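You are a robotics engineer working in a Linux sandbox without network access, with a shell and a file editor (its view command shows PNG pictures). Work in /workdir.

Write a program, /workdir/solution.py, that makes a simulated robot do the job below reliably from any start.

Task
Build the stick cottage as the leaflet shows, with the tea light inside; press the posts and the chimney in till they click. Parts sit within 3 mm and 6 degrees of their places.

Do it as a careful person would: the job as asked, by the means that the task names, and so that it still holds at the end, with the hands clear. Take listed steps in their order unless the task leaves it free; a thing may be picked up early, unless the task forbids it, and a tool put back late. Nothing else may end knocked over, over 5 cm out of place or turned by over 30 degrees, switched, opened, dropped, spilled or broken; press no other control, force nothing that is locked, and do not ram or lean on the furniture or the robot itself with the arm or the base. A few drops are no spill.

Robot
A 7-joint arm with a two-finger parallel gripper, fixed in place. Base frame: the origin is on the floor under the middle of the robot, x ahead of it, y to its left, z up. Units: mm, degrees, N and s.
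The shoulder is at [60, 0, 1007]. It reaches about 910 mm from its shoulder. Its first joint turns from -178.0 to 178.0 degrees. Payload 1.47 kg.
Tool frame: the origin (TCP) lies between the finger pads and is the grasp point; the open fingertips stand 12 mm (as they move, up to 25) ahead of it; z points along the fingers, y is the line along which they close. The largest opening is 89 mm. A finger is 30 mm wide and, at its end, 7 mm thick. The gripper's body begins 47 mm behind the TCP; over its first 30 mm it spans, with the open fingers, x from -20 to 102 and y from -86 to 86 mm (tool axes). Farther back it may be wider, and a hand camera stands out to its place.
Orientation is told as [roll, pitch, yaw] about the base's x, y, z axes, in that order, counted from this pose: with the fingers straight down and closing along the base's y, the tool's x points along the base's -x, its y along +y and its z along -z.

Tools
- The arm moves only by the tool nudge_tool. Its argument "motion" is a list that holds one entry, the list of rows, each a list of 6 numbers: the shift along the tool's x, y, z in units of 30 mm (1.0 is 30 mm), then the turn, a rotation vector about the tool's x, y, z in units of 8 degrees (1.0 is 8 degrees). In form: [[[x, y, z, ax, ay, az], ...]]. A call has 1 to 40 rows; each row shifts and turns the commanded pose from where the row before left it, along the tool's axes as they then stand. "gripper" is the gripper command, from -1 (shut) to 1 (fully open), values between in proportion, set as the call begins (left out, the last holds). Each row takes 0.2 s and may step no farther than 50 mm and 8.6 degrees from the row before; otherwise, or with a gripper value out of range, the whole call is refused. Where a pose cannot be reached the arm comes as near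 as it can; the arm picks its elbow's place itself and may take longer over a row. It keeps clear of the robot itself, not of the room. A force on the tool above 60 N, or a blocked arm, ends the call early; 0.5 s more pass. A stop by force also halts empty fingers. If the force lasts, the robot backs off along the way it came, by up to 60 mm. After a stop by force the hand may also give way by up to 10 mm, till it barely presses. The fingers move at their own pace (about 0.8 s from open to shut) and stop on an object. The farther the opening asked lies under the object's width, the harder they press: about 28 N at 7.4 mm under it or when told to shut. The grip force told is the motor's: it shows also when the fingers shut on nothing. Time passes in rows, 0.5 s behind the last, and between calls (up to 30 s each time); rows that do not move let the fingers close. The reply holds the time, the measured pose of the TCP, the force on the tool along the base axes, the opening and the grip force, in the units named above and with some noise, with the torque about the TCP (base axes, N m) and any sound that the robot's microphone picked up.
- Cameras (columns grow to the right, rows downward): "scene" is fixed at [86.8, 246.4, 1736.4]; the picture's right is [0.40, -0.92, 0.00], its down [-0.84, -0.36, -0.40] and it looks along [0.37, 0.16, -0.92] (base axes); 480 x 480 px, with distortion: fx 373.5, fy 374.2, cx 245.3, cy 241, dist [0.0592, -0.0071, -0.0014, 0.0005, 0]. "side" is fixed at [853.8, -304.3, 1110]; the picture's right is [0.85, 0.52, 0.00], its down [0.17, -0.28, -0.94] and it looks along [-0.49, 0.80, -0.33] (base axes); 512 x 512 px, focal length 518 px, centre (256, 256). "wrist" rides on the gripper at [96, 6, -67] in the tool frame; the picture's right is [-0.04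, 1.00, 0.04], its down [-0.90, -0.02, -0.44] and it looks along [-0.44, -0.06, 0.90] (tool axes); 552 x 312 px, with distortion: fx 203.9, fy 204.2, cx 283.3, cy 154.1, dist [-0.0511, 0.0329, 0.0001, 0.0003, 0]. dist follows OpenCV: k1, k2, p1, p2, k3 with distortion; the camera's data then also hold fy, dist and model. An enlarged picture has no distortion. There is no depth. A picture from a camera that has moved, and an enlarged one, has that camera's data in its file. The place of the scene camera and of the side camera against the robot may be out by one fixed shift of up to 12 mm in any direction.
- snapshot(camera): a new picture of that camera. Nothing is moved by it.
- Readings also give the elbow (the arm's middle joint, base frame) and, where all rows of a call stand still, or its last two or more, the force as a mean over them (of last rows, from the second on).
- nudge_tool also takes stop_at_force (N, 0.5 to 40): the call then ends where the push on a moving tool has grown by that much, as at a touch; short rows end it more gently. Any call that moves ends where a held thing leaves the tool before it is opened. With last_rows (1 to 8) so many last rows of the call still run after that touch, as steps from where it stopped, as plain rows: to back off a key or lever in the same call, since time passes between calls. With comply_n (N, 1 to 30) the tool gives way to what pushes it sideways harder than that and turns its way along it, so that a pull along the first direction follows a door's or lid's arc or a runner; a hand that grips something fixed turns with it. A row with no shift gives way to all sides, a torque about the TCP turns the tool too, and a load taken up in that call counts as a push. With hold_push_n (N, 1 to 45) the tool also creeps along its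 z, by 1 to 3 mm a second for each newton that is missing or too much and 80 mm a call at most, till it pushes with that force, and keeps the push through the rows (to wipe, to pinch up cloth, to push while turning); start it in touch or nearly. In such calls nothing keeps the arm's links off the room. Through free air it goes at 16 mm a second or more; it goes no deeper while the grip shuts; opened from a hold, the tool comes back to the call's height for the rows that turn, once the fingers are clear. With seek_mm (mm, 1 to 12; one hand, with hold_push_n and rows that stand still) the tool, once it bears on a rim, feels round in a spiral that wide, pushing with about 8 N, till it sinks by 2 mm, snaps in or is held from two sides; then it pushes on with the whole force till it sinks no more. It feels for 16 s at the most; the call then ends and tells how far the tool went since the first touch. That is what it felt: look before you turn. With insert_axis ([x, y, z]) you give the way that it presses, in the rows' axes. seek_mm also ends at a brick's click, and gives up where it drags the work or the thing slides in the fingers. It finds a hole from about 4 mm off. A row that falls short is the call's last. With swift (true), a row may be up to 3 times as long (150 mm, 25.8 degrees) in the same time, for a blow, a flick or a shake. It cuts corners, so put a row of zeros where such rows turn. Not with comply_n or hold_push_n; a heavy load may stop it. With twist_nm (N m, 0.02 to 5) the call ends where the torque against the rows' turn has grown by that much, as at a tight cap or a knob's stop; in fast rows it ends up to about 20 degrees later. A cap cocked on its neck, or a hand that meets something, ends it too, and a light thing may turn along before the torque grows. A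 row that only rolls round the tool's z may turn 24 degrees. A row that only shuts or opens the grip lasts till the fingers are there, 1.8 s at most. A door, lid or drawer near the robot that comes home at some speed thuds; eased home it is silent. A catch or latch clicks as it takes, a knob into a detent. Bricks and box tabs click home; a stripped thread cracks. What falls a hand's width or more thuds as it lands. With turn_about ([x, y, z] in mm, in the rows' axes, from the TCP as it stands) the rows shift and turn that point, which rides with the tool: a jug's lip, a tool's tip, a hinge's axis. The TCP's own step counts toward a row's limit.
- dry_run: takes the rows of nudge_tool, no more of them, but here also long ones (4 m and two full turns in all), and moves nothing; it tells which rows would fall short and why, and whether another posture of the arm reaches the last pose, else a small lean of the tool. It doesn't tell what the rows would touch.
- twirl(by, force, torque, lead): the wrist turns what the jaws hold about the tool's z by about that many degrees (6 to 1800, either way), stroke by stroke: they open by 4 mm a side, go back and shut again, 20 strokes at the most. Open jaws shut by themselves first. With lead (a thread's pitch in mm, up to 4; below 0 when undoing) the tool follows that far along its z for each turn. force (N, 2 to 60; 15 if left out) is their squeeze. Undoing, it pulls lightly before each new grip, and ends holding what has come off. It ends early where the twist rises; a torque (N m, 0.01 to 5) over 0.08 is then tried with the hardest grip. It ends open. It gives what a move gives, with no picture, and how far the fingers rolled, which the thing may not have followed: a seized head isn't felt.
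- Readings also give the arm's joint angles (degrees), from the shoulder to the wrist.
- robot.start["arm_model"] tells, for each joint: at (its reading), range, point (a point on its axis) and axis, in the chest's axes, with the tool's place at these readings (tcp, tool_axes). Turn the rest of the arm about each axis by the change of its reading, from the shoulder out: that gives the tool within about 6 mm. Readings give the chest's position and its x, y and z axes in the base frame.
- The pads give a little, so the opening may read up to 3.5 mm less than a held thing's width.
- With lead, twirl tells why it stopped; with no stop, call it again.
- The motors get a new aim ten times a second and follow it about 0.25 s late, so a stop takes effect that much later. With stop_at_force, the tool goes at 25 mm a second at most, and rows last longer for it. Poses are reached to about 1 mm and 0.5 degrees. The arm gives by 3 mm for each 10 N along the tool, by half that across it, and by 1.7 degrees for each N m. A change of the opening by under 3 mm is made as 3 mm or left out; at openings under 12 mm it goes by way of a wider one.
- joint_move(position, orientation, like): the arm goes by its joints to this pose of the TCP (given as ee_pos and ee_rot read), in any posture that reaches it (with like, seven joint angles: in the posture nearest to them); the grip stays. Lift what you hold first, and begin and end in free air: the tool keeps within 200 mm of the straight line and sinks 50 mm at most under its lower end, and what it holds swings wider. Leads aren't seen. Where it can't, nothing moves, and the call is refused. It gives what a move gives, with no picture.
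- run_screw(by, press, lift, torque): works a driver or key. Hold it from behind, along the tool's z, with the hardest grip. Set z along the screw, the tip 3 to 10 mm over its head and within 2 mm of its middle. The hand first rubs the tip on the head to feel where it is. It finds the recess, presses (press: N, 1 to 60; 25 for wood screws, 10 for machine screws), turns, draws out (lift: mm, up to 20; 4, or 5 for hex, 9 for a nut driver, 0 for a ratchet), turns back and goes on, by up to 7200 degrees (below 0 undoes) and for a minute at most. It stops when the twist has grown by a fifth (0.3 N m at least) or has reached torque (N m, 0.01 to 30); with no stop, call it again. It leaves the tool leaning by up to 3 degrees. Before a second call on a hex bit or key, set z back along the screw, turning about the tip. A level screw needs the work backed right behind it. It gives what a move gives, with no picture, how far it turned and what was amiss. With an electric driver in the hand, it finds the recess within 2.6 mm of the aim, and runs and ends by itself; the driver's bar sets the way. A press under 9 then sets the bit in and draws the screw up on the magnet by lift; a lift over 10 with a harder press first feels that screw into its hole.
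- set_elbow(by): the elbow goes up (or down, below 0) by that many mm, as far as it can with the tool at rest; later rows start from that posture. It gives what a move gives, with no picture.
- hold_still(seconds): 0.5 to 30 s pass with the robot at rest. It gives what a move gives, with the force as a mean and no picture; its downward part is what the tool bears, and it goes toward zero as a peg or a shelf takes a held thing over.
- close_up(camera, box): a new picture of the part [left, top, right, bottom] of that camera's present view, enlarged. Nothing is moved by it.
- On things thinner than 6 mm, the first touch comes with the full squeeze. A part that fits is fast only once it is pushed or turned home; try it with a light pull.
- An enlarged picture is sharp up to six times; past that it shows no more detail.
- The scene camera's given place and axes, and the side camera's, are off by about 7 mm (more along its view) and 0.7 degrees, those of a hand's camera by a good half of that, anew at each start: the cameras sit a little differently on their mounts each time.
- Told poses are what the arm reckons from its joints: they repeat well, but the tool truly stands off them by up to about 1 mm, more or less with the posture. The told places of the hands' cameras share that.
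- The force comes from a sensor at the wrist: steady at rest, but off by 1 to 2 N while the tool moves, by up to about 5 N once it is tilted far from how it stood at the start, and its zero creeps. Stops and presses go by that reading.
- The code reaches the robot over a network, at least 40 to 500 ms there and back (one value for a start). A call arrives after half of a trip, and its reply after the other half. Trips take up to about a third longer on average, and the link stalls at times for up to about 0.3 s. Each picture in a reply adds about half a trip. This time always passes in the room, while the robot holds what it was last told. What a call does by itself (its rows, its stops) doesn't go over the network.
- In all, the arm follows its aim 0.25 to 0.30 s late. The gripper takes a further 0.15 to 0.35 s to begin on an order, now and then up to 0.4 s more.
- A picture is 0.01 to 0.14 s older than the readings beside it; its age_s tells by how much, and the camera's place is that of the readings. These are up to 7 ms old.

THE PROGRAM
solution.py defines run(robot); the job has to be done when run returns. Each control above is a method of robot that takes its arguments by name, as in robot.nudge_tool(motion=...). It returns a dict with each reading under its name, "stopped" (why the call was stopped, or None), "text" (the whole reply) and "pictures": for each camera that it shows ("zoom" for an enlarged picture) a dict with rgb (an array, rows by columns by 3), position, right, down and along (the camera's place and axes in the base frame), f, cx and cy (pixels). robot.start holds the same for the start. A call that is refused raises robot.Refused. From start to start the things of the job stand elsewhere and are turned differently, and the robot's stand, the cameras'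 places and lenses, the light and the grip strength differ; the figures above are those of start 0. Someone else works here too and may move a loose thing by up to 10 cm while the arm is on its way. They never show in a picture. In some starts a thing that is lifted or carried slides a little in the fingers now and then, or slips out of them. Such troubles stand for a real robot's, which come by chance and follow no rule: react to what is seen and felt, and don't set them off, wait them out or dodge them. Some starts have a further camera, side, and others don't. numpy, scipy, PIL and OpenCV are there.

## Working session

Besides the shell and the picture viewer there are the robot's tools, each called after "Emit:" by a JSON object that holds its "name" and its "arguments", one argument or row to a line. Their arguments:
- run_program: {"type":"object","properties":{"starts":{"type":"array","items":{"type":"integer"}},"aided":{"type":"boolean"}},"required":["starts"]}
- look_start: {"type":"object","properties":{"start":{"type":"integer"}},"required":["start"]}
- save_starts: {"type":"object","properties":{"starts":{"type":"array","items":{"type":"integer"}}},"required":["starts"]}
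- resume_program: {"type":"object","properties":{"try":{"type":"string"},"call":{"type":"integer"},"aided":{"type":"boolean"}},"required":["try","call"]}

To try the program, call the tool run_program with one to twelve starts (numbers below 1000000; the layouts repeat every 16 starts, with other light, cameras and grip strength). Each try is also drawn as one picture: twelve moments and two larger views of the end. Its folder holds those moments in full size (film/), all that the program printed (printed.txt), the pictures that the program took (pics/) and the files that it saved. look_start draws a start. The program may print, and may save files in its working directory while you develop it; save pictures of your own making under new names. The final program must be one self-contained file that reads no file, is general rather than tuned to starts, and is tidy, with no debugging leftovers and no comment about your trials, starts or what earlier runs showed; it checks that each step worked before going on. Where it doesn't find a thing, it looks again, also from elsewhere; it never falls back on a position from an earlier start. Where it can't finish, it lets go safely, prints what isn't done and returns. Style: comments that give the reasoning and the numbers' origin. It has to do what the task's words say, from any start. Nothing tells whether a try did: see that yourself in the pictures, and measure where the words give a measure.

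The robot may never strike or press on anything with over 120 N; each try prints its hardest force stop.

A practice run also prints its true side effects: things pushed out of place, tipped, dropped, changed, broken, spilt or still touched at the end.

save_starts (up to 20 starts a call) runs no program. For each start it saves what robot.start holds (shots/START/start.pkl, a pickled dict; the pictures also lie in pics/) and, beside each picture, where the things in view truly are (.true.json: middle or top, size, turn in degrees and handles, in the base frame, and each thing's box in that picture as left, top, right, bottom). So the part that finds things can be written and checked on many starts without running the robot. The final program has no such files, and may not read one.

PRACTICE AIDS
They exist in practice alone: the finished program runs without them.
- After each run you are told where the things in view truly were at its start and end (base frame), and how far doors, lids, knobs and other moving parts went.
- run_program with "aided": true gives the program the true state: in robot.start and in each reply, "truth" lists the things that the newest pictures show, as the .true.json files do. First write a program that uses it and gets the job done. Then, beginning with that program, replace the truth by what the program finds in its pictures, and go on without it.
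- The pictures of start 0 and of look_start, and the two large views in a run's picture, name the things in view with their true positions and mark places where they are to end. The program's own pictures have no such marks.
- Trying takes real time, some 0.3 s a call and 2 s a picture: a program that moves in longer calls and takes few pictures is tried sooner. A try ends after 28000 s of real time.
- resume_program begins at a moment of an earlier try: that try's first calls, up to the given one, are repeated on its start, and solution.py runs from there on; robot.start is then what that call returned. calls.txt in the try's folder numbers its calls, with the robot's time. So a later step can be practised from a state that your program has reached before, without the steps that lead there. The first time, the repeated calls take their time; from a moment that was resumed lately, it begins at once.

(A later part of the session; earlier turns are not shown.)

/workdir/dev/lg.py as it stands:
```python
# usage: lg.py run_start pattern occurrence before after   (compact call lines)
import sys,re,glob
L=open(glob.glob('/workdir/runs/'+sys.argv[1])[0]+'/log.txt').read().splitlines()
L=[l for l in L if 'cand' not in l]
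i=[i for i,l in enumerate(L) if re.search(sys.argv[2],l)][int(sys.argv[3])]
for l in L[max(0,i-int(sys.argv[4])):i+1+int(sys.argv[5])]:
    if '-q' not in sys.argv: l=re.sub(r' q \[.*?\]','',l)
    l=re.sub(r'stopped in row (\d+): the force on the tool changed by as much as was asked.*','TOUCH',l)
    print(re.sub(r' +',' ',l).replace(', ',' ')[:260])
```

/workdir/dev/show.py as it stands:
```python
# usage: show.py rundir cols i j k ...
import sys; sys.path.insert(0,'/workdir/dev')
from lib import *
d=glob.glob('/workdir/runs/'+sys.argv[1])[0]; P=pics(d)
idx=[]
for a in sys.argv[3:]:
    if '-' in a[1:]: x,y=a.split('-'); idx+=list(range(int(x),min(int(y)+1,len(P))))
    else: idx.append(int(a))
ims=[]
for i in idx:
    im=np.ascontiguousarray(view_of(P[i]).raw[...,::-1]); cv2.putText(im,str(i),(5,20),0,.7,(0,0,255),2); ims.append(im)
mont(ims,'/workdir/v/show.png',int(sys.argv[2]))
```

```bash
cd /workdir && cat src/75_planning.py; grep -n "def hand_boxes" -B32 -A32 src/20_models.py
```

```text
# ----------------------------------------------------------------------------
# Choosing how to take a part so that the same hold can put it where it belongs.
# ----------------------------------------------------------------------------

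PAD_HALF = 15.5     # half the width of a finger pad
EASY_REACH = 600.0  # from the shoulder; there the hand can turn and lean every way
LEAST_ROOM = 1.2    # between the hand and other things
FLOOR_ROOM = 0.4    # under the fingertips; should they touch, the arm gives
DEPTHS = (8, 5, 3, 2, 1.4, 1)   # how far within a pad's edge a part may be held where there is no room for more
LEAN = 13.0         # of a panel left on a post: it then stands even at a friction of 0.15
EASY = 55.0         # the cost up to which a plan needs no second thought; standing a part up costs about 35


@dataclass
class Plan:
    taking: np.ndarray   # the tool's pose in the part's frame as the fingers close
    hold: np.ndarray     # the same once the part has turned to the pads
    approach: float      # the opening with which the hand comes
    width: float         # of the part between the pads
    spin: np.ndarray     # which of the part's like-looking turns goes to the goal
    short: float         # how far over the goal the hand has to let go
    release: float       # the opening with which it leaves
    cost: float


def backed_off(tool, distance):
    """The tool drawn back from a part, as nearly upward as the fingers on both sides of it allow."""
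    across = tool[:3, 1]
    away = unit(UP - across[2] * across) if abs(across[2]) < 0.7 else -tool[:3, 2]
    return pose(away * distance) @ tool


def levelled(part, T):
    """The same pose for a round part, but spun so that its y is level."""
    if part.kind.folds != ROUND or abs(T[2, 2]) > 0.99:
        return T
    return T @ turn(0, 0, heading(T[2, :3]))


def pad_places(grip, width):
    """Where on the pads the anchor may lie: arrays of the cost, and of the tool's shift from the anchor."""
    costs, shifts = [], []
    for bite, inset, side in itertools.product({grip.bite, *DEPTHS}, (PAD_HALF, 11, *DEPTHS), (1, -1)):
        if grip.least <= bite <= grip.bite and inset >= max(grip.least, min(bite, 3)) and side * inset > -PAD_HALF:
            scant = 1 / (bite + 1) - 1 / (grip.bite + 1) + 1 / (inset + 1) - 1 / (PAD_HALF + 1)
            costs.append(grip.cost + 40 * scant)
            shifts.append(shift(side * (PAD_HALF - inset), 0, bite - fingertip(width)))
    return np.array(costs), np.array(shifts)


@lru_cache(maxsize=1)
def holds(part, scale):
    """Arrays of cost, width, askew, taking and hold: a row for each grip, side of approach and place on the pads."""
    rows = []
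    for grip in part.kind.grips:
        anchor, edgewise = np.array(grip.anchor) * scale, grip.width > 50
        for askew in range(-grip.askew, grip.askew + 1, 6 if edgewise else 3):
            width = grip.width * scale * np.cos(np.radians(askew * edgewise))
            costs, shifts = pad_places(grip, width)
            if askew and not edgewise:   # a part that has yet to turn needs the full bite
                costs, shifts = (a[shifts[:, 2, 3] == shifts[:, 2, 3].max()] for a in (costs, shifts))
            for swing in range(-165, 181, 15):
                ahead = turn(*grip.axis * swing)[:3, :3] @ (EY if grip.axis[2] else -UP)
                square = pose(anchor, np.c_[np.cross(grip.axis, ahead), grip.axis, ahead])
                taking, hold = square @ turn(askew, 0, 0), square
                if edgewise:   # it stays askew, so the hand goes deeper until both edges are on the pads
                    deeper = EY * np.sign(ahead[1]) * width / 2 * abs(np.tan(np.radians(askew)))
                    swerve = pose(anchor) @ turn(*np.cross(grip.axis, EY) * askew) @ pose(deeper - anchor)
                    taking = hold = swerve @ square
                # The camera sees the pads from 49 degrees off the fingers; end on, it can't tell where a peg points.
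                blind = part.kind.clicks and abs((square @ turn(0, -49, 0))[2, 2]) > 0.92
                rows.append((costs + 1.5 * abs(askew) + 25 * blind, 0 * costs + width, 0 * costs + askew,
                             taking @ shifts, hold @ shifts))
    return [np.concatenate(column) for column in zip(*rows)]


def slant(tool):
    return np.degrees(np.arccos(np.clip(-tool[..., 2, 2], -1, 1)))


def slant_cost(tool):
    """A hand that lies nearly flat brings the wrist close to the table and to the robot's stand."""
    return slant(tool) ** 2 / 150 + 0.7 * np.maximum(slant(tool) - 60, 0)


def strain(joints):
    """A cost for a wrist turned near its end or near straight, and for an elbow near straight or folded."""
    return (0.2 * max(0, abs(joints[6]) - 135) + 0.3 * max(0, 20 - joints[5])
            + 0.3 * max(0, 55 - joints[3], joints[3] - 150))


class Planner:
    def __init__(self, arm, scene, part, shunned=()):
        self.arm, self.scene, self.part = arm, scene, part
        self.shunned = shunned   # tool poses that have been tried in vain
        self.points = scene.obstacles(part)
        self.spins = np.array(part.kind.spins)
        self.berths, self.postures = {}, {}

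    def is_shunned(self, tool):
        return any(distance < 25 and turned < 12 for distance, turned in (gap(tool, T) for T in self.shunned))

    def berth(self, tool, width, spare):
        """If the hand has room at this pose to open and to leave upward: (cost, opening)."""
        if (key := (tool.round(1).tobytes(), spare)) in self.berths:
            return self.berths[key]
        options = []
        if self.scene.floor_room(tool, width) >= FLOOR_ROOM and not self.is_shunned(tool):
            hand = apply(tool, hand_boxes(round(FULL_OPENING))[2])
            near = between(self.points, hand.min(0) - 25, hand.max(0) + 25)
            for play in (2, 3, 0.7 * spare, spare):   # on each side of the part
                opening = np.clip(width + 2 * play, 12, FULL_OPENING)   # under 12 mm the fingers go by way of more
                if self.scene.floor_room(tool, opening) < FLOOR_ROOM or room(near, tool, opening, 3) < LEAST_ROOM:
                    break
                free = min(room(near, backed_off(tool, d), opening, 8) for d in (0, 10, 20, 35, 55, 80))
                if free < LEAST_ROOM:
                    break
                options.append((40 * (1 / free - 1 / 8) + 40 * (1 / play - 1 / spare), opening))
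        return self.berths.setdefault(key, min(options, default=None))

    def posture(self, tool, hold, guided):
        """Joint angles for this pose if the arm can also lift the part from there, or None. Far out it has to lean
        for that: a groove's 0.6 mm of play allow 0.7 degrees at the bottom and 4 at its mouth, so far up."""
        q = None
        for height, lean in ((130, 12), (guided, 4), (0, 0.7)):
            T = self.arm.eased(raised(tool, height), inv(hold))
            if gap(T, tool)[1] > lean:
                return None
            if (key := ((T[:3] * (10, 10, 10, 0.1)).round() + 0.0).tobytes()) not in self.postures:
                self.postures[key] = self.arm.posture(T)
            if (q := self.postures[key]) is None:
                return None
        return q

    def possible(self, tools, widths, most_slant, most_roll):
        """A quick sieve for an array of tool poses (holds by spins): within reach, the fingertips over the floor."""
        can = (slant(tools) < most_slant) & (np.abs(tools[..., 2, 1]) < np.sin(np.radians(most_roll)))
        can &= self.arm.reaches(tools)
        for x, side in itertools.product((-PAD_HALF, PAD_HALF), (-1, 1)):
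            width = widths[np.nonzero(can)[0]]
            corner = np.c_[0 * width + x, side * (width / 2 + 6.5), fingertip(width), 0 * width + 1]
            tips = np.einsum("nij,nj->ni", tools[can][:, :3], corner)
            can[can] = tips[:, 2] - self.scene.floor(tips, spread=2.0) >= FLOOR_ROOM
        return can

    def plan(self, start, goal, may_drop, dearest=np.inf):
        """The cheapest way to bring the part from one pose to another in one hold, or None.
        An upright hand, a full bite, room all round and joints far from their ends are cheap."""
        starts, goals = levelled(self.part, start) @ self.spins, levelled(self.part, goal) @ self.spins
        costs, widths, askews, takings, holdings = holds(self.part, self.scene.scale)
        picks, places = starts @ takings[:, None], goals @ holdings[:, None]
        can_pick, can_place = self.possible(picks, widths, 80, 62), self.possible(places, widths, 92, 26)
        if self.scene.in_holder(self.part, start):   # there it can't turn to the pads
            can_pick[np.abs(askews) > 3] = False
        least = costs + sum(np.where(can, slant_cost(T), np.inf).min(1)
                            for can, T in ((can_pick, picks), (can_place, places)))
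        best, drops = None, [short for short in (0, 1.5, 3, 6, 12, 24, 48) if short <= may_drop]
        for i in np.argsort(least):
            if least[i] >= dearest - 2:
                break
            width, taking, hold = widths[i], takings[i], holdings[i]
            takes = [(T, *berth) for T in picks[i, can_pick[i]] if (berth := self.berth(T, width, 9))]
            if not takes or room(self.part.shape.skin, hold, width + 8, 2) < 1:   # the part itself may be in the way
                continue
            puts = []
            for end in goals[can_place[i]]:
                for short in drops:
                    if berth := self.berth(raised(end @ hold, short), width, 5):
                        puts.append((end, short, *berth))
                        break
            for (T, take_cost, approach), (end, short, put_cost, release) in itertools.product(takes, puts):
                total = costs[i] + slant_cost(T) + slant_cost(end @ hold) + take_cost + put_cost + 3 * np.sqrt(short)
                if (total > dearest or (q := self.posture(T, hold, 20)) is None
                        or (p := self.posture(end @ hold, hold, may_drop + 6)) is None):
                    continue
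                total += strain(q) + strain(p) + np.abs(q - p).max() / 60
                if total < dearest:
                    spun, dearest = inv(start) @ T @ inv(taking), total
                    spin = inv(goal) @ end @ inv(spun)
                    best = Plan(spun @ taking, spun @ hold, approach, width, spin, short, release, total)
        return best

    def free_spots(self, count=2):
        """Level places at an easy reach with the most room round them."""
        scene, reach = self.scene, self.part.shape.radius + 8
        x, y = (a.ravel() for a in np.meshgrid(np.arange(-420, 421, 15.0), np.arange(-120, 121, 15.0)))
        spots = apply(scene.kit, np.c_[x, y, 0 * x])
        spots = spots[(scene.floor(spots, reach) == scene.levels[1]) & (scene.floor(spots, -reach) == scene.levels[1])]
        tall = self.points[self.points[:, 2] > scene.levels[1] + 22]
        free, airy = (cKDTree(points[:, :2]).query(spots[:, :2])[0] for points in (self.points, tall))
        awkward = np.abs(norm(spots - self.arm.shoulder, axis=1) - EASY_REACH)
        merit = np.minimum(free, reach + 20) + 0.4 * np.minimum(airy, 150) - 0.1 * awkward
        merit[free < reach] = -np.inf
        while count and merit.size and merit.max() > -np.inf:
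            yield (best := spots[merit.argmax()])
            merit[norm(spots - best, axis=1) < 120], count = -np.inf, count - 1

    def waystations(self):
        """Poses in which the part can be put down safely: in a free holder, or lying on the kit board."""
        part = self.part
        yield from self.scene.free_holders(part) if part.kind.steady else self.leaning_poses()
        yaws = (0, 45, -45, 90, -90, 135, -135, 180)
        for at, rest, yaw in itertools.product(self.free_spots(), part.kind.steady, yaws):
            T = turn(0, 0, heading(at - self.arm.shoulder) - 90 + yaw) @ rest @ pose(-part.shape.middle)
            if not (yaw and rest is UPRIGHT and part.kind.folds == ROUND):
                yield pose(at - UP * apply(T, part.shape.hull)[:, 2].min()) @ T

    def leaning_poses(self):
        """A panel is too thin to stand free, and its holders have no lead-in. It is stood on its end instead and
        leant on a post like a ladder, which any hold can do and from where it can be taken by its faces."""
        scene, shape = self.scene, self.part.shape
        posts = [p.pose for p in scene.parts if p.kind is POST and p.seated]
        foot = shift(0, -(8 + 84 * np.tan(np.radians(LEAN))) * scene.scale - 3, 0)   # 2 mm clear until it is let go
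        for post, side, end in itertools.product(posts[::-1], (0, 90, -90), (90, -90)):
            T = pose(post[:3, 3], scene.base.pose[:3, :3]) @ turn(0, 0, side) @ foot @ turn(-LEAN, 0, 0)
            T = T @ shift(0, 0, shape.high[0]) @ turn(0, end, 0) @ pose(-shape.middle)
            if scene.fits_at(self.part, T, margin=0.5):
                yield T

    def detour(self, start, goal, may_drop, direct_cost=np.inf, stops=2):
        """Where no one hold will do well: a place to put the part down and take it anew, and the plan to get there."""
        best, dearest, stations = None, 1.3 * direct_cost, []
        for station in self.waystations():
            if onward := self.plan(station, goal, may_drop, min(direct_cost - 15, 2 * EASY)):
                stations.append((onward.cost, station))
        stations.sort(key=lambda option: option[0])
        for onward_cost, station in stations:
            if there := self.plan(start, station, 3, dearest - onward_cost):
                best, dearest = (station, there), there.cost + onward_cost
        for _, station in stations[:6] if dearest == np.inf and stops > 1 else ():
            best = best or self.detour(start, station, 3, stops=stops - 1)
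        return best

    def ways_out(self):
        """Level shifts that take the part farther into the open without running it into anything, the best first."""
        scene, part = self.scene, self.part
        skin = apply(part.pose, part.shape.skin[::3])
        near, tall = cKDTree(self.points), cKDTree(self.points[self.points[:, 2] > scene.levels[1] + 22, :2])

        def snags(points):
            touching = near.query(points, distance_upper_bound=3)[0] < 3
            return np.sum(touching | (points[:, 2] < scene.floor(points) - 2))

        options, at_first = [], snags(skin)
        for way, length in itertools.product([turn(0, 0, a)[:3, 0] for a in range(0, 360, 15)], (45, 80, 120)):
            end = skin + way * length
            overrun = end.mean(0) - np.outer((15, 40), scene.kit[:3, 1])   # it stays well back from the table's edge
            if all(scene.in_work_area(overrun)):
                snagged = sum(max(0, snags(skin + way * d) - at_first) for d in range(5, length + 1, 5))
                airy = np.minimum(tall.query(end[:, :2])[0], 80).mean()
                awkward = abs(norm(end.mean(0) - self.arm.shoulder) - EASY_REACH)
                options.append((3 * np.sqrt(snagged) - airy + 0.1 * awkward, way * length))
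        return [by for _, by in sorted(options, key=lambda option: option[0])]

    def shove(self):
        """For a part that the open hand can't get at: a pose in which the shut fingertips stand on the floor beside it,
        and the shift by which they can push it into the open. None if there is no such pose."""
        scene, skin = self.scene, apply(self.part.pose, self.part.shape.skin)

        def passes(points, start, end):
            return all(room(points, T, 0, 3) > 2 for T in line_to(end, start, 6)[::-1])

        leans = (UPRIGHT, turn(0, 25, 0), turn(0, -25, 0), turn(18, 0, 0), turn(-18, 0, 0), turn(0, 45, 0))
        sides = (90, -90, 0, 180, 45, -45, 135, -135)
        # Where its middle can't be pushed, a push on one end swings that out.
        for share, by, lean, side in itertools.product((50, 1, 99), self.ways_out()[:30], leans, sides):
            way, across = unit(by), unit(np.cross(UP, by))
            aim = self.part.middle + across * np.percentile((skin - self.part.middle) @ across, share)
            T = pose(aim, hand_facing(heading(way) + side)) @ lean @ shift(0, 0, -fingertip(0))
            for _ in range(50):
                T = pose(-3 * way) @ T
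                T = raised(T, 0.5 - scene.floor_room(T, 0))
                if passes(skin, T, raised(T, 100)):
                    break
            end = pose(by) @ T
            if (room(skin, pose(12 * way + 2 * UP) @ T, 0) == 0 and not self.is_shunned(T)
                    and all(scene.floor_room(P, 0) > 0 for P in line_to(T, end, 6))
                    and passes(self.points, T, end)
                    and all(passes(self.points, P, raised(P, 100)) and self.posture(P, np.eye(4), 20) is not None
                            for P in (T, end))):
                return T, by
        return None


92-    """Origin: the middle of the lower edge. Four pickets on a bevelled foot, and a rail."""
93-    solids = [("white", np.vstack([oblong(29, 1, 0), box(30, 2, (2.5, 15))])), ("white", box(30, 2, (29.5, 33.5)))]
94-    solids += [("white", slab([(x - 5, 14), (x + 5, 14)] + arc(x, 42, 5, 0), 2.4)) for x in (-24, -8, 8, 24)]
95-    return Shape(solids, scale=scale)
96-
97-
98-def fingertip(opening):
99-    """How far the fingertips stand ahead of the TCP: they swing on links of 55 mm."""
100-    return np.sqrt(55 ** 2 - (opening / 2 - 9) ** 2) - 30
101-
102-
103-def finger_boxes(opening):
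104-    """Pad, its backing, its joint and two steps of the outer link, for both fingers (tool frame)."""
105-    y, tip = opening / 2, fingertip(opening)
106-    one = [box(15.5, (y, y + 6.5), (tip - 40, tip)), box(8, (y + 6, y + 13.5), (tip - 45, tip - 8)),
107-           box(15, (y + 3, y + 17), (tip - 75, tip - 39)), box(9, (y + 13, y + 27), (tip - 75, tip - 44)),
108-           box(9, (y + 25, y + 51 - y / 5), (min(-75, tip - 105), tip - 54))]
109-    return one + [corners * (1, -1, 1) for corners in one]
110-
111-
112-# The rest of the hand: the housing (two steps), the block on its back, the camera, its stalk (two steps), the wrist.
113-HAND_BODY = [box(28, 51, (-85, -47)), box(37, 51, (-150, -85)), box((-56, -30), 18, (-122, -77)),
114-             box((70, 112), 19, (-104, -61)), box((35, 62), 7, (-130, -100)), box((60, 85), 7, (-115, -85)),
115-             box(45, 52, (-290, -150))]
116-
117-
118-@lru_cache(maxsize=32)
119-def finger_shape(opening):
120-    return Shape([("black", corners) for corners in finger_boxes(opening)])
121-
122-
123-@lru_cache(maxsize=32)
124:def hand_boxes(opening):
125-    """Middles and half sizes of the hand's boxes, and points along their edges (tool frame)."""
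126-    boxes = np.array(finger_boxes(opening) + HAND_BODY)
127-    middles, halves = boxes.mean(1), np.ptp(boxes, axis=1) / 2
128-    grid = np.array(list(itertools.product((-1, -0.5, 0, 0.5, 1), repeat=3)))
129-    edges = grid[np.sum(np.abs(grid) == 1, axis=1) >= 2]
130-    return middles, halves, (middles[:, None] + halves[:, None] * edges).reshape(-1, 3)
131-
132-
```

```bash
cd /workdir && python3 dev/lg.py 025_start404 "STEP plain" 0 0 400 | grep -v "no route" | awk '/STEP door/{exit} 1' | grep -v "^ *\.[0-9]* t.*" | tr '\n' ';' | sed 's/STEP/\nSTEP/g; s/MISHAP/\nMISHAP/g' | cut -c1-1500
```

```text
STEP plain wall;PLAN plain wall True 14.17 slant 15.22 15.00 askew 3.00 short 0 w 2.25; pic 91;confirm [-0.11 0.67 -0.04 -0.01 -0.07 -0.1 ]; shown 1.00; pic 92;confirm [-0.17 0.05 0.02 0.02 0.07 0.02]; shown 1.00; shown 0.98; pic 93; evidence 0.45;hold [-0. -0.01 -0. 0.04 0. 0.11]; shown 1.00; pic 94;host [ 0.02 -0.52 0.02 -0. 0. 0.01] 0.94;lowered [-0.68 0.69 -1.04]; pic 95; pic 96;confirm [ 0.18 0.45 -1.35 -0.41 -0.33 -0.23]; shown 0.98; shown 0.99;sits [-0.04 0.72 -1.36] 0.57;
STEP window panel;PLAN window panel True 1.14 slant 0.04 0.03 askew 0.00 short 0 w 2.25; pic 97;confirm [-0.6 -0.66 0. -0.51 0.28 -0.12]; shown 0.83; pic 98;confirm [-0.04 -0.19 -0.12 -0.24 0.08 -0.21]; shown 0.83; shown 0.81; pic 99; evidence 0.45;hold [-0.5 -0.26 0.5 -0.04 0. -0.04]; shown 0.92; pic 100;host [-0.58 0.06 0.01 -0. 0. 0.02] 0.89;lowered [-0.04 0.96 -1.57]; pic 101; pic 102;confirm [ 0.58 -0.2 -1.57 -0.76 0.25 0.15]; shown 0.77; shown 0.90;sits [ 0.75 0.29 -1.57] 0.81;
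STEP window panel;PLAN window panel True 52.91 slant 44.73 44.97 askew 3.00 short 0 w 2.25; pic 103;confirm [-0.55 0.68 -0.09 -0.21 -0.1 0.17]; shown 0.87; pic 104;confirm [-0.11 0.08 -0.11 0.12 0.09 -0.04]; shown 0.88; shown 0.85; pic 105; pic 106;confirm [ 0.33 0.39 0.21 -0.26 0.17 -0.56]; shown 0.34; shown 0.13;
MISHAP the window panel isn't where it was; pic 107; pic 108; pic 109; pic 110; pic 111; pic 112; pic 113; pic 114; pic 115; pic 116; pic 117; pic 118; pic 119; pic 120; pic 121; pic 122;searched window panel 0.71 [217.26 768.37 751.57];PLAN window panel False 86.14 slant 22.70 62.00 askew 0.00 short 0 w 74.31; pic 123;confirm [-0.15 0.22 -0.08 0.53 -0.94 -0.52]; shown 1.00; pic 124;confirm [-0.13 0.11 0.31 0.47 -0.68 0. ]; shown 1.00; shown 0.99; pic 125; evidence 0.77;hold [-0. -0.39 -1. 0.78 -0. 0.02]; shown 0.99; pic 126;host [-0.08 -1.75 0. -0. -0. -0.06] 0.48;lowered [-0.1 -0.52 0.64]; pic 127; pic 128;confirm [ 0.09 -1.23 -0.32 0.52 0.78 0.98]; shown 0.99; shown 0.99;PLAN window panel False 5.23 slant 13.93 13.03 askew 0.00 short 0 w 2.25; dry: would fall short: row 1 (row 1: the arm is stretched; short by 157.0 mm and 156.0 degrees; another posture of the arm reaches the last pose); pic 129;confirm [-1.03 0.71 -0.06 0.25 -0.03 0.14]; shown 0.84; pic 130;confirm [-0.47 -0.51 -0.43 0.13 -0.04 -0.22]; shown 0.81; shown 0.73; pic 131; evidence 0.45;SLID [-0.5 0.2 2. 0.23 -0. 0.22]; shown 0.84; pic 132;host [-0.91 0.14 -0. 0. 0. 0.03] 0.36;lowered [-0.74 -1.23 -0.62]; pic 133; pic 134;confirm [-1.27 -1.15 -0.05 0.2 -0.23 0.35]; shown 0.69; shown 0.78;PLAN window panel True 40.90 slant 60.76 29.97 askew 0.00 short 0 w 2.25; pic 135;confirm [-1.14 0.38 0.04 -0.66 0.33 0.32]; shown 0.93; pic 136;confirm [-0.5 0.42 -0.06 0.11 -0.04 -0. ]; shown 0.97; shown 0.84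; pic 137; evide
MISHAP left its place: plain wall;inspect window panel [-0.48 0.62 0.33 0.09 0.16 0.18]; shown 0.88; shown 0.76;inspect window panel [ 0.06 -0.03 0.35 0.01 -0.12 0.27]; shown 0.81; shown 0.80;
STEP plain wall; pic 143; pic 144; pic 145; pic 146; pic 147; pic 148; pic 149; pic 150; pic 151; pic 152; pic 153; pic 154; pic 155; pic 156; pic 157; pic 158;searched plain wall 0.72 [482.88 564.69 782.61];sits [-2.76 -1.49 -0.7 ] 0.37;PLAN plain wall True 4.58 slant 0.15 0.03 askew 0.00 short 0 w 2.25; pic 159;confirm [-0.07 -0.19 0. -0.09 0.13 0.12]; shown 0.99; pic 160;confirm [ 0.05 -0.07 -0.08 -0.08 0.01 -0.11]; shown 0.99; shown 0.95; pic 161; evidence 0.41;hold [-0.5 -0.06 0.5 0.13 -0. 0.02]; shown 0.98; pic 162;host [-1.94 -2.86 0.03 -0. 0. 0.45] 0.87;lowered [-0.53 -0.54 -1.49]; pic 163; pic 164;confirm [-0.26 -0.32 -1.58 0.03 -0.35 -0.04]; shown 0.95; shown 1.00;sits [-0.49 -0.34 -1.58] 0.36;
```

```bash
cd /workdir; python3 dev/lg.py 025_start404 "STEP window" 1 0 135 | grep -v "shown\|evidence" | cut -c1-170
```

```text
STEP window panel
PLAN window panel True 52.91 slant 44.73 44.97 askew 3.00 short 0 w 2.25
 .314 t441/460 [245.8 768.4 857.6] [3.6 44.7 -39.9] F [0. 0.1 0.1] w 20.20 
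 pic 103
confirm [-0.55 0.68 -0.09 -0.21 -0.1 0.17]
 .316 t442/461 [245.1 769.3 844.4] [3.5 44.0 -40.0] F [ 0.1 -0.2 0.1] w 20.20 
 .317 t445/463 [244.8 770.6 803.2] [4.4 45.0 -39.2] F [ 0. -0.1 0.2] w 20.20 
 pic 104
confirm [-0.11 0.08 -0.11 0.12 0.09 -0.04]
 .319 t447/465 [243.6 769.0 803.0] [3.8 45.0 -38.9] F [1.2 5.6 0.1] w 5.00 
 .320 t449/469 [239.2 765.7 813.0] [3.4 44.6 -38.9] F [ 0.4 -0.2 1.1] w 7.20 TOUCH
 .321 t451/471 [236.3 764.8 809.1] [2.2 44.2 -39.5] F [ 1. 1.1 -0.2] w 20.20 
 pic 105
 .323 t453/475 [234.6 763.3 864.2] [2.3 44.2 -39.5] F [ 0. -0.2 -0.1] w 20.20 
 pic 106
confirm [ 0.33 0.39 0.21 -0.26 0.17 -0.56]
MISHAP the window panel isn't where it was
 .325 t455/477 [234.2 762.0 919.0] [2.2 44.2 -39.5] F [ 0.2 0.1 -0.1] w 20.20 
 .326 t456/477 [233.8 762.1 919.0] [2.2 44.2 -39.5] F [ 0. 0. -0.2] w 20.20 {'out of reach approached as far as the arm can': 'row 1'}
 .328 t458/478 [233.8 760.7 974.1] [4.0 44.8 -39.3] F [ 0. -0.2 -0.4] w 20.20 
 .329 t461/480 [115.5 698.4 973.8] [22.3 15.3 -70.2] F [ 0.1 -0.3 0. ] w 88.90 
 pic 107
 pic 108
 pic 109
 pic 110
 .335 t466/484 [192.8 672.2 945.8] [16.4 -1.3 10.8] F [0.1 0.1 0. ] w 88.90 
 pic 111
 pic 112
 pic 113
 pic 114
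 .340 t468/487 [192.8 672.1 945.8] [16.4 -1.3 10.8] F [ 0.1 -0.2 0. ] w 88.90 {'out of reach approached as far as the arm can': 'row 1'}
 .342 t472/488 [317.6 626.9 906.0] [28.5 38.6 -4.7] F [ 0.2 -0.1 0. ] w 88.90 
 pic 115
 pic 116
 pic 117
 pic 118
 .347 t474/491 [317.9 626.9 906.4] [28.5 38.6 -4.6] F [-0.2 -0.2 -0.4] w 88.90 {'out of reach approached as far as the arm can': 'row 1'}
 .349 t478/493 [336.4 657.3 957.8] [-18.9 35.5 -92.9] F [ 0. -0. -0.] w 88.90 
 pic 119
 pic 120
 pic 121
 pic 122
searched window panel 0.71 [217.26 768.37 751.57]
PLAN window panel False 86.14 slant 22.70 62.00 askew 0.00 short 0 w 74.31
 .357 t515/540 [203.3 777.8 818.3] [-8.6 -21.1 114.8] F [ 0.1 -0.4 0.3] w 88.60 
 pic 123
confirm [-0.15 0.22 -0.08 0.53 -0.94 -0.52]
 .359 t516/541 [204.0 778.9 804.8] [-9.8 -20.9 115.2] F [ 0.1 -0.2 -0.1] w 88.90 
 .360 t519/542 [209.8 782.0 763.9] [-10.2 -21.2 114.8] F [-0.1 -0.2 0.1] w 88.90 
 pic 124
confirm [-0.13 0.11 0.31 0.47 -0.68 0. ]
 .362 t522/546 [210.0 782.0 764.1] [-10.2 -21.3 114.8] F [ 0.1 -0.4 0.2] w 74.20 
 .363 t526/551 [210.8 782.3 852.4] [-10.2 -21.3 114.8] F [ 0.2 -0.6 -0.1] w 74.20 
 .364 t528/552 [210.4 782.0 852.8] [-9.8 -21.5 114.7] F [-0.1 -0.4 -0.3] w 74.20 {'out of reach approached as far as the arm can': 'row 1'}
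 .366 t532/556 [347.2 537.1 885.8] [-0.1 62.2 140.1] F [-0.2 -0.4 -0.2] w 74.20 
 pic 125
hold [-0. -0.39 -1. 0.78 -0. 0.02]
 .368 t534/558 [346.9 536.1 871.2] [0.8 62.3 140.0] F [-0.3 -0.2 -0.1] w 74.20 
 pic 126
host [-0.08 -1.75 0. -0. -0. -0.06] 0.48
 .370 t536/560 [346.7 534.6 866.6] [0.8 62.3 140.0] F [ 0.1 -0.2 -0.2] w 74.20 
 .371 t544/566 [346.8 533.8 785.1] [0.9 62.4 140.1] F [ 0.1 -0.2 0.7] w 74.20 TOUCH
lowered [-0.1 -0.52 0.64]
 .372 t546/568 [346.8 533.8 785.1] [0.9 62.4 140.1] F [-0.1 -0.3 0.1] w 83.90 
 pic 127
 .374 t548/569 [346.8 534.6 839.6] [0.9 62.3 140.1] F [ 0. -0.1 -0.1] w 83.90 
 pic 128
confirm [ 0.09 -1.23 -0.32 0.52 0.78 0.98]
PLAN window panel False 5.23 slant 13.93 13.03 askew 0.00 short 0 w 2.25
 dry: would fall short: row 1 (row 1: the arm is stretched; short by 157.0 mm and 156.0 degrees; another posture of the arm reaches the last pose)
 .378 t561/588 [346.8 534.7 839.8] [0.8 62.3 140.0] F [-0.2 0. -0.1] w 83.90 {'out of reach approached as far as the arm can': 'row 1'}
 .380 t563/588 [346.4 533.9 895.0] [1.0 62.3 140.2] F [-0.2 0. -0.3] w 83.90 
 .381 t569/592 [353.2 490.3 866.2] [-13.8 -0.1 -129.2] F [-0. -0.4 0.2] w 20.20 
 pic 129
confirm [-1.03 0.71 -0.06 0.25 -0.03 0.14]
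 .383 t570/593 [349.6 494.1 851.2] [-13.9 0.2 -128.7] F [-0.1 -0.7 -0.3] w 20.20 
 .384 t573/594 [342.1 498.4 811.2] [-14.4 0.0 -128.7] F [ 0.1 -0.6 0. ] w 20.20 
 pic 130
confirm [-0.47 -0.51 -0.43 0.13 -0.04 -0.22]
 .386 t576/597 [342.0 498.5 811.5] [-14.4 0.0 -128.7] F [-0.2 -0. 0.3] w 3.60 
 .387 t580/601 [342.1 499.0 898.6] [-14.4 0.0 -128.7] F [ 0. -0.5 -0.5] w 3.60 
 .389 t584/605 [470.7 414.0 913.0] [-13.0 -0.4 -40.0] F [ 0. -0.4 -0.2] w 3.60 
 pic 131
SLID [-0.5 0.2 2. 0.23 -0. 0.22]
 .391 t586/607 [471.1 415.7 899.9] [-13.0 -0.4 -39.6] F [-0.2 -0.5 -0.2] w 3.60 
 pic 132
host [-0.91 0.14 -0. 0. 0. 0.03] 0.36
 .393 t588/608 [470.9 414.7 894.9] [-12.5 -0.2 -39.6] F [-0.1 -0.3 -0.4] w 3.60 
 .394 t589/609 [471.4 415.9 895.0] [-12.9 -0.4 -39.6] F [ 0.1 -0.5 -0.3] w 3.60 
 .395 t590/610 [470.6 415.3 894.6] [-12.9 -0.1 -39.7] F [ 0.1 -0.4 -0.2] w 3.60 
 .396 t598/616 [470.2 413.9 812.3] [-12.8 0.0 -39.8] F [ 0.4 -0.9 2.1] w 3.60 
lowered [-0.74 -1.23 -0.62]
 .397 t600/618 [470.2 413.8 811.3] [-12.8 0.0 -39.8] F [ 0.2 -0.6 0.6] w 11.90 
 pic 133
 .399 t602/620 [477.4 423.3 865.0] [-12.8 0.0 -39.8] F [-0.1 -0.2 0. ] w 11.90 
 pic 134
confirm [-1.27 -1.15 -0.05 0.2 -0.23 0.35]
PLAN window panel True 40.90 slant 60.76 29.97 askew 0.00 short 0 w 2.25
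 .403 t605/623 [477.6 423.2 864.9] [-12.8 0.0 -39.8] F [-0.1 -0.5 0. ] w 11.90 {'out of reach approached as far as the arm can': 'row 1'}
 .405 t607/624 [477.7 422.9 895.0] [-12.8 0.0 -39.8] F [ 0. -0.3 -0.1] w 11.90 
 .406 t612/626 [489.8 410.8 855.8] [-24.1 57.6 -60.4] F [ 0.1 -0.4 -0.4] w 20.20 
 pic 135
confirm [-1.14 0.38 0.04 -0.66 0.33 0.32]
 .408 t613/627 [486.3 409.3 842.1] [-25.7 57.2 -61.4] F [-0.5 -1. -0.3] w 20.20 
 .409 t616/629 [480.9 401.6 802.9] [-25.6 57.2 -61.4] F [ 0.2 -0.3 0.1] w 20.20 
 pic 136
confirm [-0.5 0.42 -0.06 0.11 -0.04 -0. ]
 .411 t618/632 [480.9 401.8 803.2] [-25.6 57.2 -61.4] F [ 0.2 -0.3 0. ] w 2.20 
 .412 t623/636 [481.3 402.2 891.4] [-25.5 57.2 -61.3] F [ 0.1 0. -0.6] w 2.20 
 .413 t624/637 [481.3 402.3 891.2] [-25.6 57.2 -61.3] F [ 0. -0.6 -0.6] w 2.20 {'out of reach approached as far as the arm can': 'row 1'}
 .415 t630/642 [403.5 555.3 930.8] [-0.2 -30.0 50.2] F [ 0. -0.6 -0.3] w 2.20 
 pic 137
SLID [-2. -0.2 2.5 0.21 -0. 0.38]
```

```bash
cd /workdir && export OMP_NUM_THREADS=1 OPENBLAS_NUM_THREADS=1; cat dev/track.py; python3 dev/show.py 025_start404 4 103-106 123 124 135-142
```

```text
import sys; sys.path.insert(0,'/workdir/dev')
from lib import *
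n,s,name=sys.argv[1].split(':'); d=rundir(int(n),int(s)); sc=scene_of(d); last=None
for p in pics(d):
    for t in p['truth'] or []:
        if name in t['name']:
            k=np.array(t['centre'])
            if last is None or norm(k-last)>3: print('(last seen %s)'%(last is not None and m),p['n'],apply(inv(sc.kit),k).round(),t['tilt'])
            last=k; m=p['n']
```

View /workdir/v/show.png

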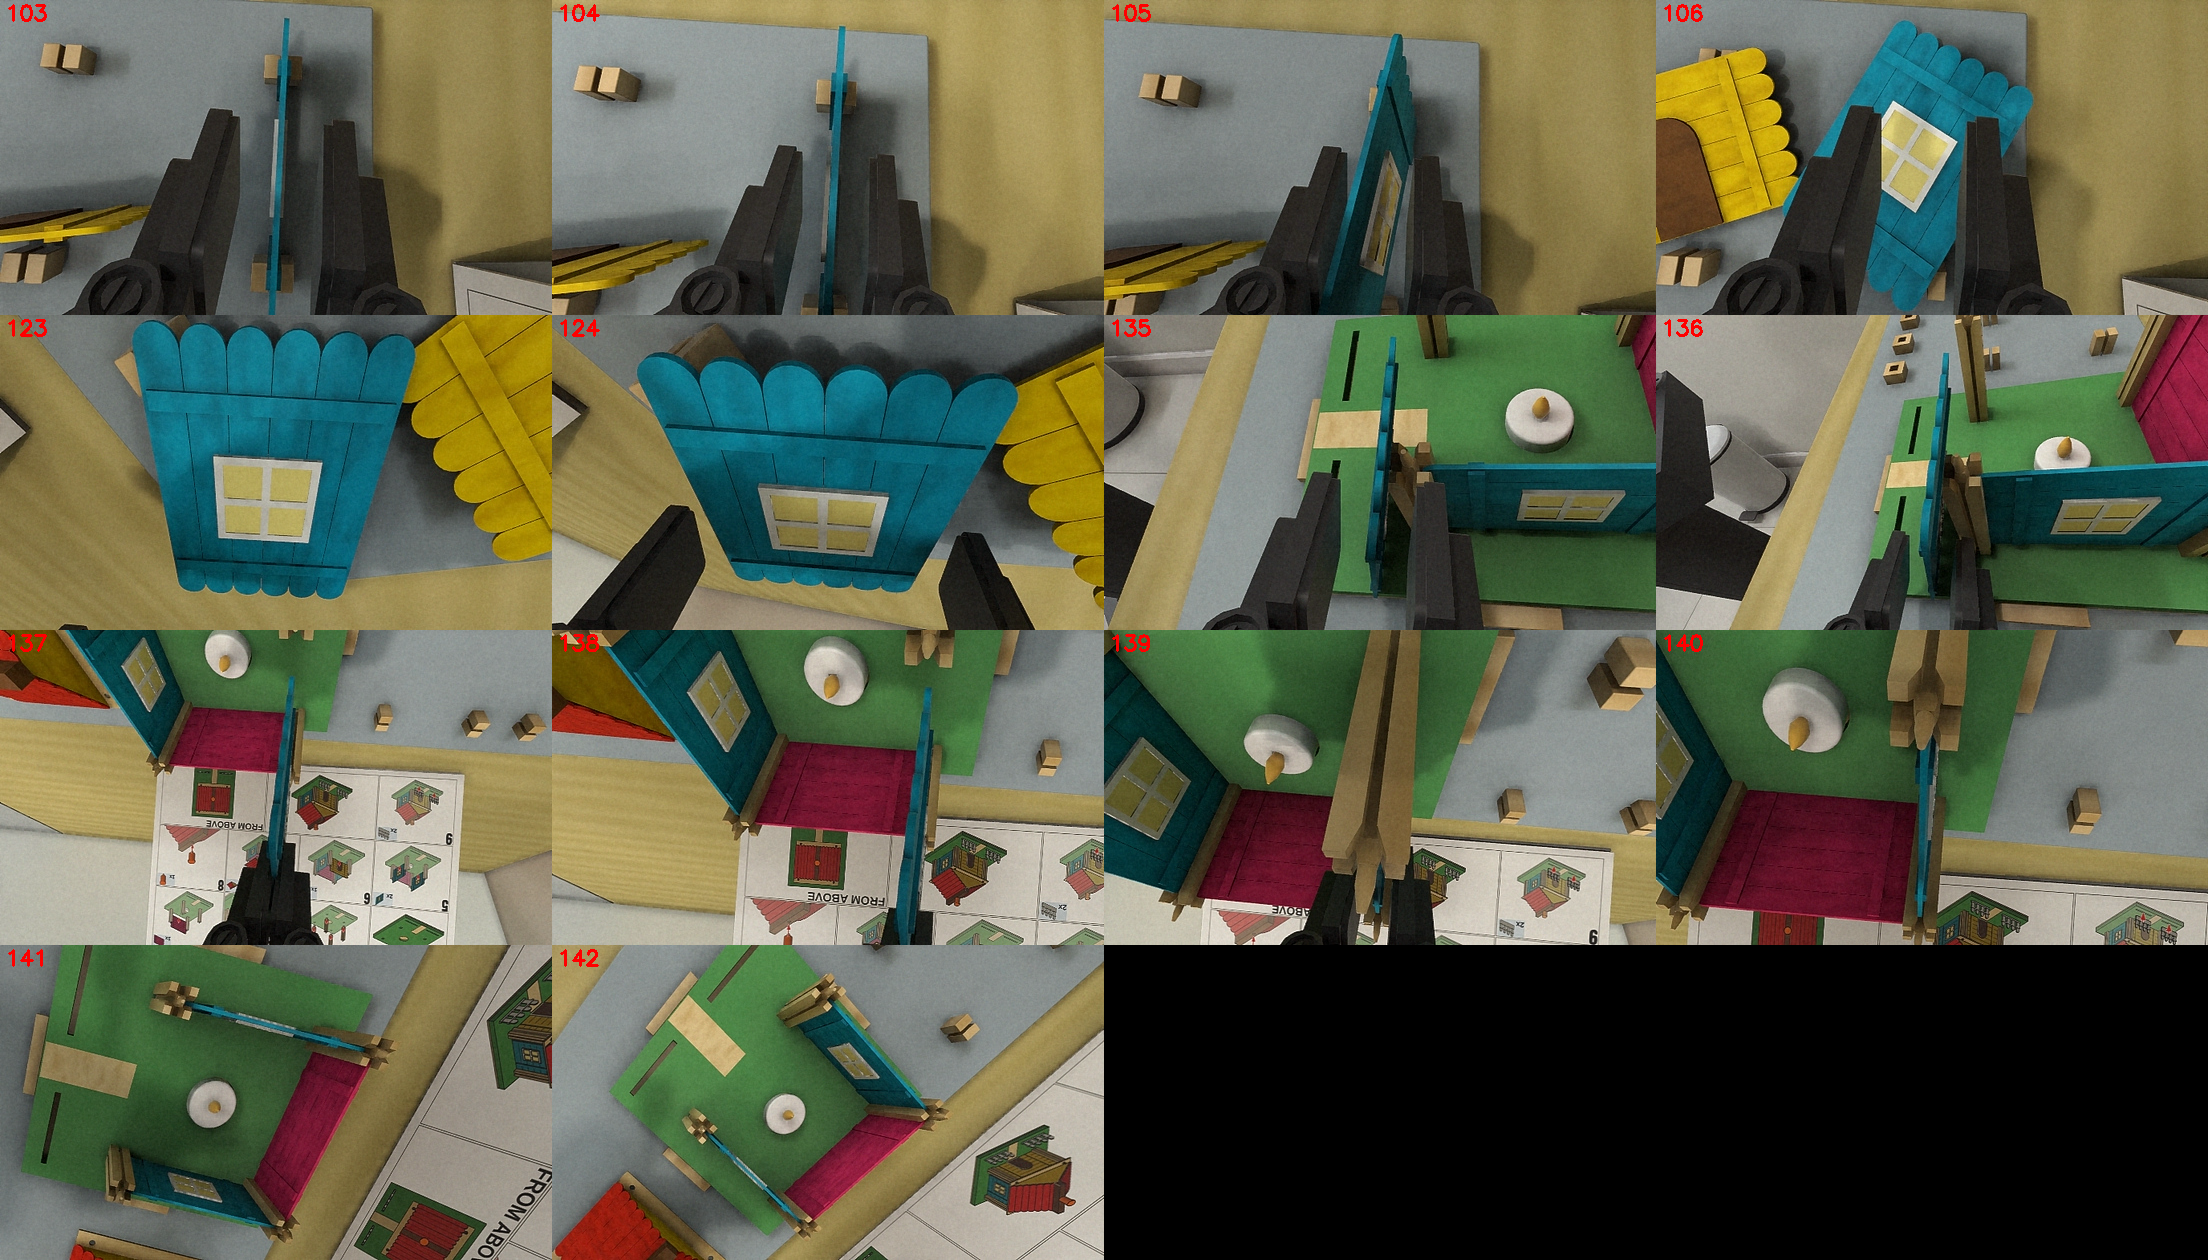

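```bash
cd /workdir && python3 dev/lg.py 025_start404 "STEP window" 1 0 22 -q | grep " \.[0-9]" | cut -c1-170; echo; python3 dev/lg.py 025_start411 "STEP window" 1 0 90 -q | grep -v "evidence\|pic " | cut -c1-150
```

```text
 .314 t441/460 [245.8 768.4 857.6] [3.6 44.7 -39.9] F [0. 0.1 0.1] w 20.20 q [55 72 32 39 13 56 -82] 
 .316 t442/461 [245.1 769.3 844.4] [3.5 44.0 -40.0] F [ 0.1 -0.2 0.1] w 20.20 q [56 73 32 38 13 56 -82] 
 .317 t445/463 [244.8 770.6 803.2] [4.4 45.0 -39.2] F [ 0. -0.1 0.2] w 20.20 q [56 78 33 37 13 53 -86] 
 .319 t447/465 [243.6 769.0 803.0] [3.8 45.0 -38.9] F [1.2 5.6 0.1] w 5.00 q [56 78 33 36 13 54 -86] 
 .320 t449/469 [239.2 765.7 813.0] [3.4 44.6 -38.9] F [ 0.4 -0.2 1.1] w 7.20 q [55 75 33 40 13 53 -85] TOUCH
 .321 t451/471 [236.3 764.8 809.1] [2.2 44.2 -39.5] F [ 1. 1.1 -0.2] w 20.20 q [56 76 32 39 13 55 -84] 
 .323 t453/475 [234.6 763.3 864.2] [2.3 44.2 -39.5] F [ 0. -0.2 -0.1] w 20.20 q [55 70 33 42 13 57 -81] 
 .325 t455/477 [234.2 762.0 919.0] [2.2 44.2 -39.5] F [ 0.2 0.1 -0.1] w 20.20 q [55 66 33 39 12 62 -78] 

STEP window panel
PLAN window panel True 31.62 slant 29.90 29.98 askew 3.00 short 0 w 2.26
 .319 t477/506 [352.4 718.2 865.9] [4.1 30.0 -47.9] F [0.8 0.2 0.1] w 20.00 q [53 66 22 39 7 61 -74] 
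confirm [-0.4 0.87 -0.01 -0.29 0.17 -0.06]
 shown 0.97
 .321 t478/507 [352.4 719.3 851.8] [4.2 30.0 -47.8] F [0.6 0.3 0.7] w 20.00 q [53 68 22 40 7 59 -74] 
 .322 t481/509 [353.8 720.2 809.1] [3.7 30.3 -48.1] F [ 0.5 -0.1 0.1] w 20.00 q [53 72 22 38 7 57 -76] 
confirm [-0.05 0.6 -0.03 0.33 0.1 0.08]
 shown 0.99
 shown 0.90
 .324 t483/511 [353.0 719.5 809.5] [3.3 30.2 -47.9] F [1.7 3.5 0.2] w 4.90 q [53 72 22 37 7 58 -76] 
 .325 t488/518 [351.6 718.4 897.0] [5.1 30.3 -48.0] F [ 0.6 0. -0.2] w 4.10 q [52 63 22 41 7 61 -72] 
 .326 t489/519 [351.6 718.4 896.9] [5.1 30.3 -48.1] F [ 0.5 0.1 -0.2] w 4.10 q [52 63 22 41 7 61 -72] {'out of reach approached as far as the arm can'
 .328 t494/523 [469.4 480.1 925.1] [-0.2 30.3 -138.4] F [ 0.5 0.2 -0.1] w 4.10 q [64 17 -15 115 0 18 10] 
hold [-1. -0.49 1. 0.17 0. 0.19]
 shown 0.91
 .330 t496/526 [470.9 480.3 914.1] [0.2 30.7 -137.7] F [0.3 0.1 0. ] w 4.10 q [64 18 -14 115 0 15 9] 
host [-2.07 -2.08 -0.01 0. 0. 0.18] 0.85
 .332 t498/528 [468.2 479.1 909.0] [0.4 30.0 -137.6] F [ 0.5 0. -0.2] w 4.10 q [64 18 -14 116 0 16 9] 
 .333 t500/531 [467.7 478.3 891.8] [0.4 30.0 -137.6] F [-0.2 -0.8 0.5] w 4.10 q [63 20 -14 116 0 13 9] TOUCH
 .334 t502/534 [467.9 478.6 890.6] [0.3 29.8 -137.6] F [-1.7 -2. 1.2] w 4.10 q [63 20 -14 116 0 13 9] 
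 .335 t503/536 [467.7 478.5 888.5] [0.4 29.9 -137.6] F [ 0.1 -0.5 0.1] w 4.10 q [63 20 -14 116 0 13 9] 
 .336 t504/538 [467.8 478.8 888.8] [0.3 29.8 -137.8] F [-1.9 -2.7 1.1] w 4.10 q [63 20 -14 116 0 13 9] 
 .337 t508/546 [468.0 478.6 845.9] [0.2 30.1 -137.7] F [-0.7 -0.7 0.7] w 4.10 q [62 25 -12 117 0 7 9] TOUCH
 .338 t510/548 [467.6 478.8 843.9] [0.1 30.3 -137.9] F [-0.4 -0.8 1.1] w 4.10 q [62 26 -12 117 0 6 9] 
 .339 t511/551 [467.9 478.8 843.6] [0.0 30.1 -137.5] F [-0.5 -0.7 2.7] w 4.10 q [61 26 -11 117 1 6 8] 
 .340 t512/553 [467.7 478.7 842.4] [0.2 30.3 -137.7] F [-1. -1.4 4.8] w 4.10 q [62 26 -12 117 0 6 9] 
 .341 t514/556 [467.7 478.6 842.3] [0.1 30.3 -137.8] F [1.2 1.1 1. ] w 4.10 q [62 26 -12 118 0 6 9] 
 .342 t515/558 [467.2 478.5 841.4] [0.0 30.5 -137.8] F [1. 0.4 0. ] w 4.10 q [62 26 -12 118 0 5 9] TOUCH
 .343 t517/561 [467.3 478.5 841.4] [0.0 30.5 -137.8] F [-1.4 -1.4 2.4] w 4.10 q [61 26 -12 118 0 6 9] 
 .344 t518/564 [467.3 478.5 841.0] [0.0 30.5 -137.9] F [-1.4 -1.8 6.1] w 4.10 q [61 26 -12 118 0 5 9] 
 .345 t519/566 [467.4 478.5 840.9] [0.0 30.5 -137.9] F [-1.3 -0.6 1. ] w 4.10 q [61 26 -12 118 0 5 9] 
lowered [-1.04 0.25 14.06]
 .346 t521/568 [468.4 479.3 841.7] [0.0 30.5 -137.9] F [ 0. -0.2 0.4] w 11.90 q [61 26 -11 117 0 6 9] 
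 .348 t524/570 [467.6 478.9 897.0] [0.0 30.5 -137.8] F [ 0.5 -0.1 0.1] w 11.90 q [63 19 -13 117 0 13 10] 
confirm [ 0.24 -0.13 -0.34 -0.08 0.32 0.06]
 shown 0.72
 shown 0.75
sits [-0.6 -0.01 13.71] 0.39
 .351 t529/573 [480.2 490.0 890.5] [0.0 0.0 132.2] F [ 0.2 -0.1 0.4] w 11.90 q [65 41 -24 74 16 68 88] 
 .352 t530/574 [480.3 490.0 890.6] [0.0 0.0 132.2] F [ 0.2 -0.2 0.4] w 0.00 q [65 41 -24 74 16 68 88] 
 .353 t532/575 [480.1 489.3 877.8] [0.0 0.0 132.2] F [ 0.8 -0.2 0. ] w 0.00 q [67 42 -26 75 18 66 87] 
 .354 t536/578 [480.6 489.7 852.8] [0.0 0.0 132.2] F [ 0.4 -0.1 0.3] w 0.00 q [66 43 -25 77 19 63 86] TOUCH
 .355 t538/580 [480.4 489.4 907.3] [0.0 0.0 132.2] F [ 0.3 -0.2 0.4] w 0.00 q [66 40 -25 72 17 70 88] 
confirm [ 0.07 0.23 -0.24 0.14 0.36 0.25]
 shown 0.93
sits [-0.29 0.13 0.69] 0.78
STEP door panel
PLAN door panel True 0.68 slant 0.30 0.04 askew 0.00 short 0 w 2.26
 dry: would fall short: row 1 (row 1: joint 7 at its end (1 is at the shoulder); short by 110.0 mm and 62.0 degrees; another posture of the arm reache
 .359 t540/583 [480.0 489.4 906.9] [0.0 0.0 132.2] F [ 0.4 0.2 -0.1] w 0.00 q [57 38 -12 73 8 69 92] {'out of reach approached as far as the arm can':
 .361 t548/587 [280.4 657.1 872.3] [-0.2 -0.4 -23.8] F [0.8 0.2 0. ] w 20.00 q [60 56 24 51 -21 76 -76] 
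confirm [-0.11 -0.31 0. -0.07 0.04 -1.43]
 shown 0.12
MISHAP the door panel isn't where it was
 .363 t551/588 [280.5 657.7 927.8] [-0.2 -0.4 -23.7] F [0.4 0.2 0.1] w 20.00 q [62 56 24 40 -20 85 -78] 
 .364 t552/589 [280.5 657.6 927.6] [-0.2 -0.4 -23.7] F [0.5 0.1 0. ] w 20.00 q [62 56 24 40 -20 85 -78] {'out of reach approached as far as the arm ca
 .366 t554/590 [280.2 657.3 950.5] [0.9 -0.2 -23.7] F [ 0.6 -0.2 0.4] w 20.00 q [62 55 24 39 -20 87 -78] 
 .367 t557/591 [183.8 687.7 949.9] [16.1 -1.0 -80.4] F [0.2 0.2 0.1] w 88.80 q [79 49 11 48 -24 80 -8] 
 .373 t564/595 [221.9 604.4 959.3] [-0.4 -7.2 41.7] F [ 0.3 0.2 -0.1] w 88.80 q [48 31 37 83 -25 67 -131] 
 .378 t567/598 [221.9 604.5 959.2] [-0.4 -7.1 41.6] F [ 0.8 -0.1 0.1] w 88.80 q [56 28 26 83 -18 65 -135] {'out of reach approached as far as the arm 
 .380 t571/600 [357.3 504.2 907.5] [28.3 38.3 -10.9] F [0.8 0.3 0. ] w 88.80 q [20 25 28 106 44 52 -141] 
 .385 t574/603 [357.3 504.1 907.7] [28.3 38.3 -10.9] F [ 0.6 0.3 -0.1] w 88.80 q [20 25 28 106 44 52 -141] {'out of reach approached as far as the arm
 .387 t580/605 [374.2 625.1 950.9] [-16.4 -0.9 -136.6] F [ 0.4 0.2 -0.1] w 88.80 q [57 49 1 49 15 78 12] 
searched door panel 0.69 [265.95 631.86 753.55]
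PLAN door panel False 63.48 slant 31.32 32.08 askew 0.00 short 0 w 74.23
```

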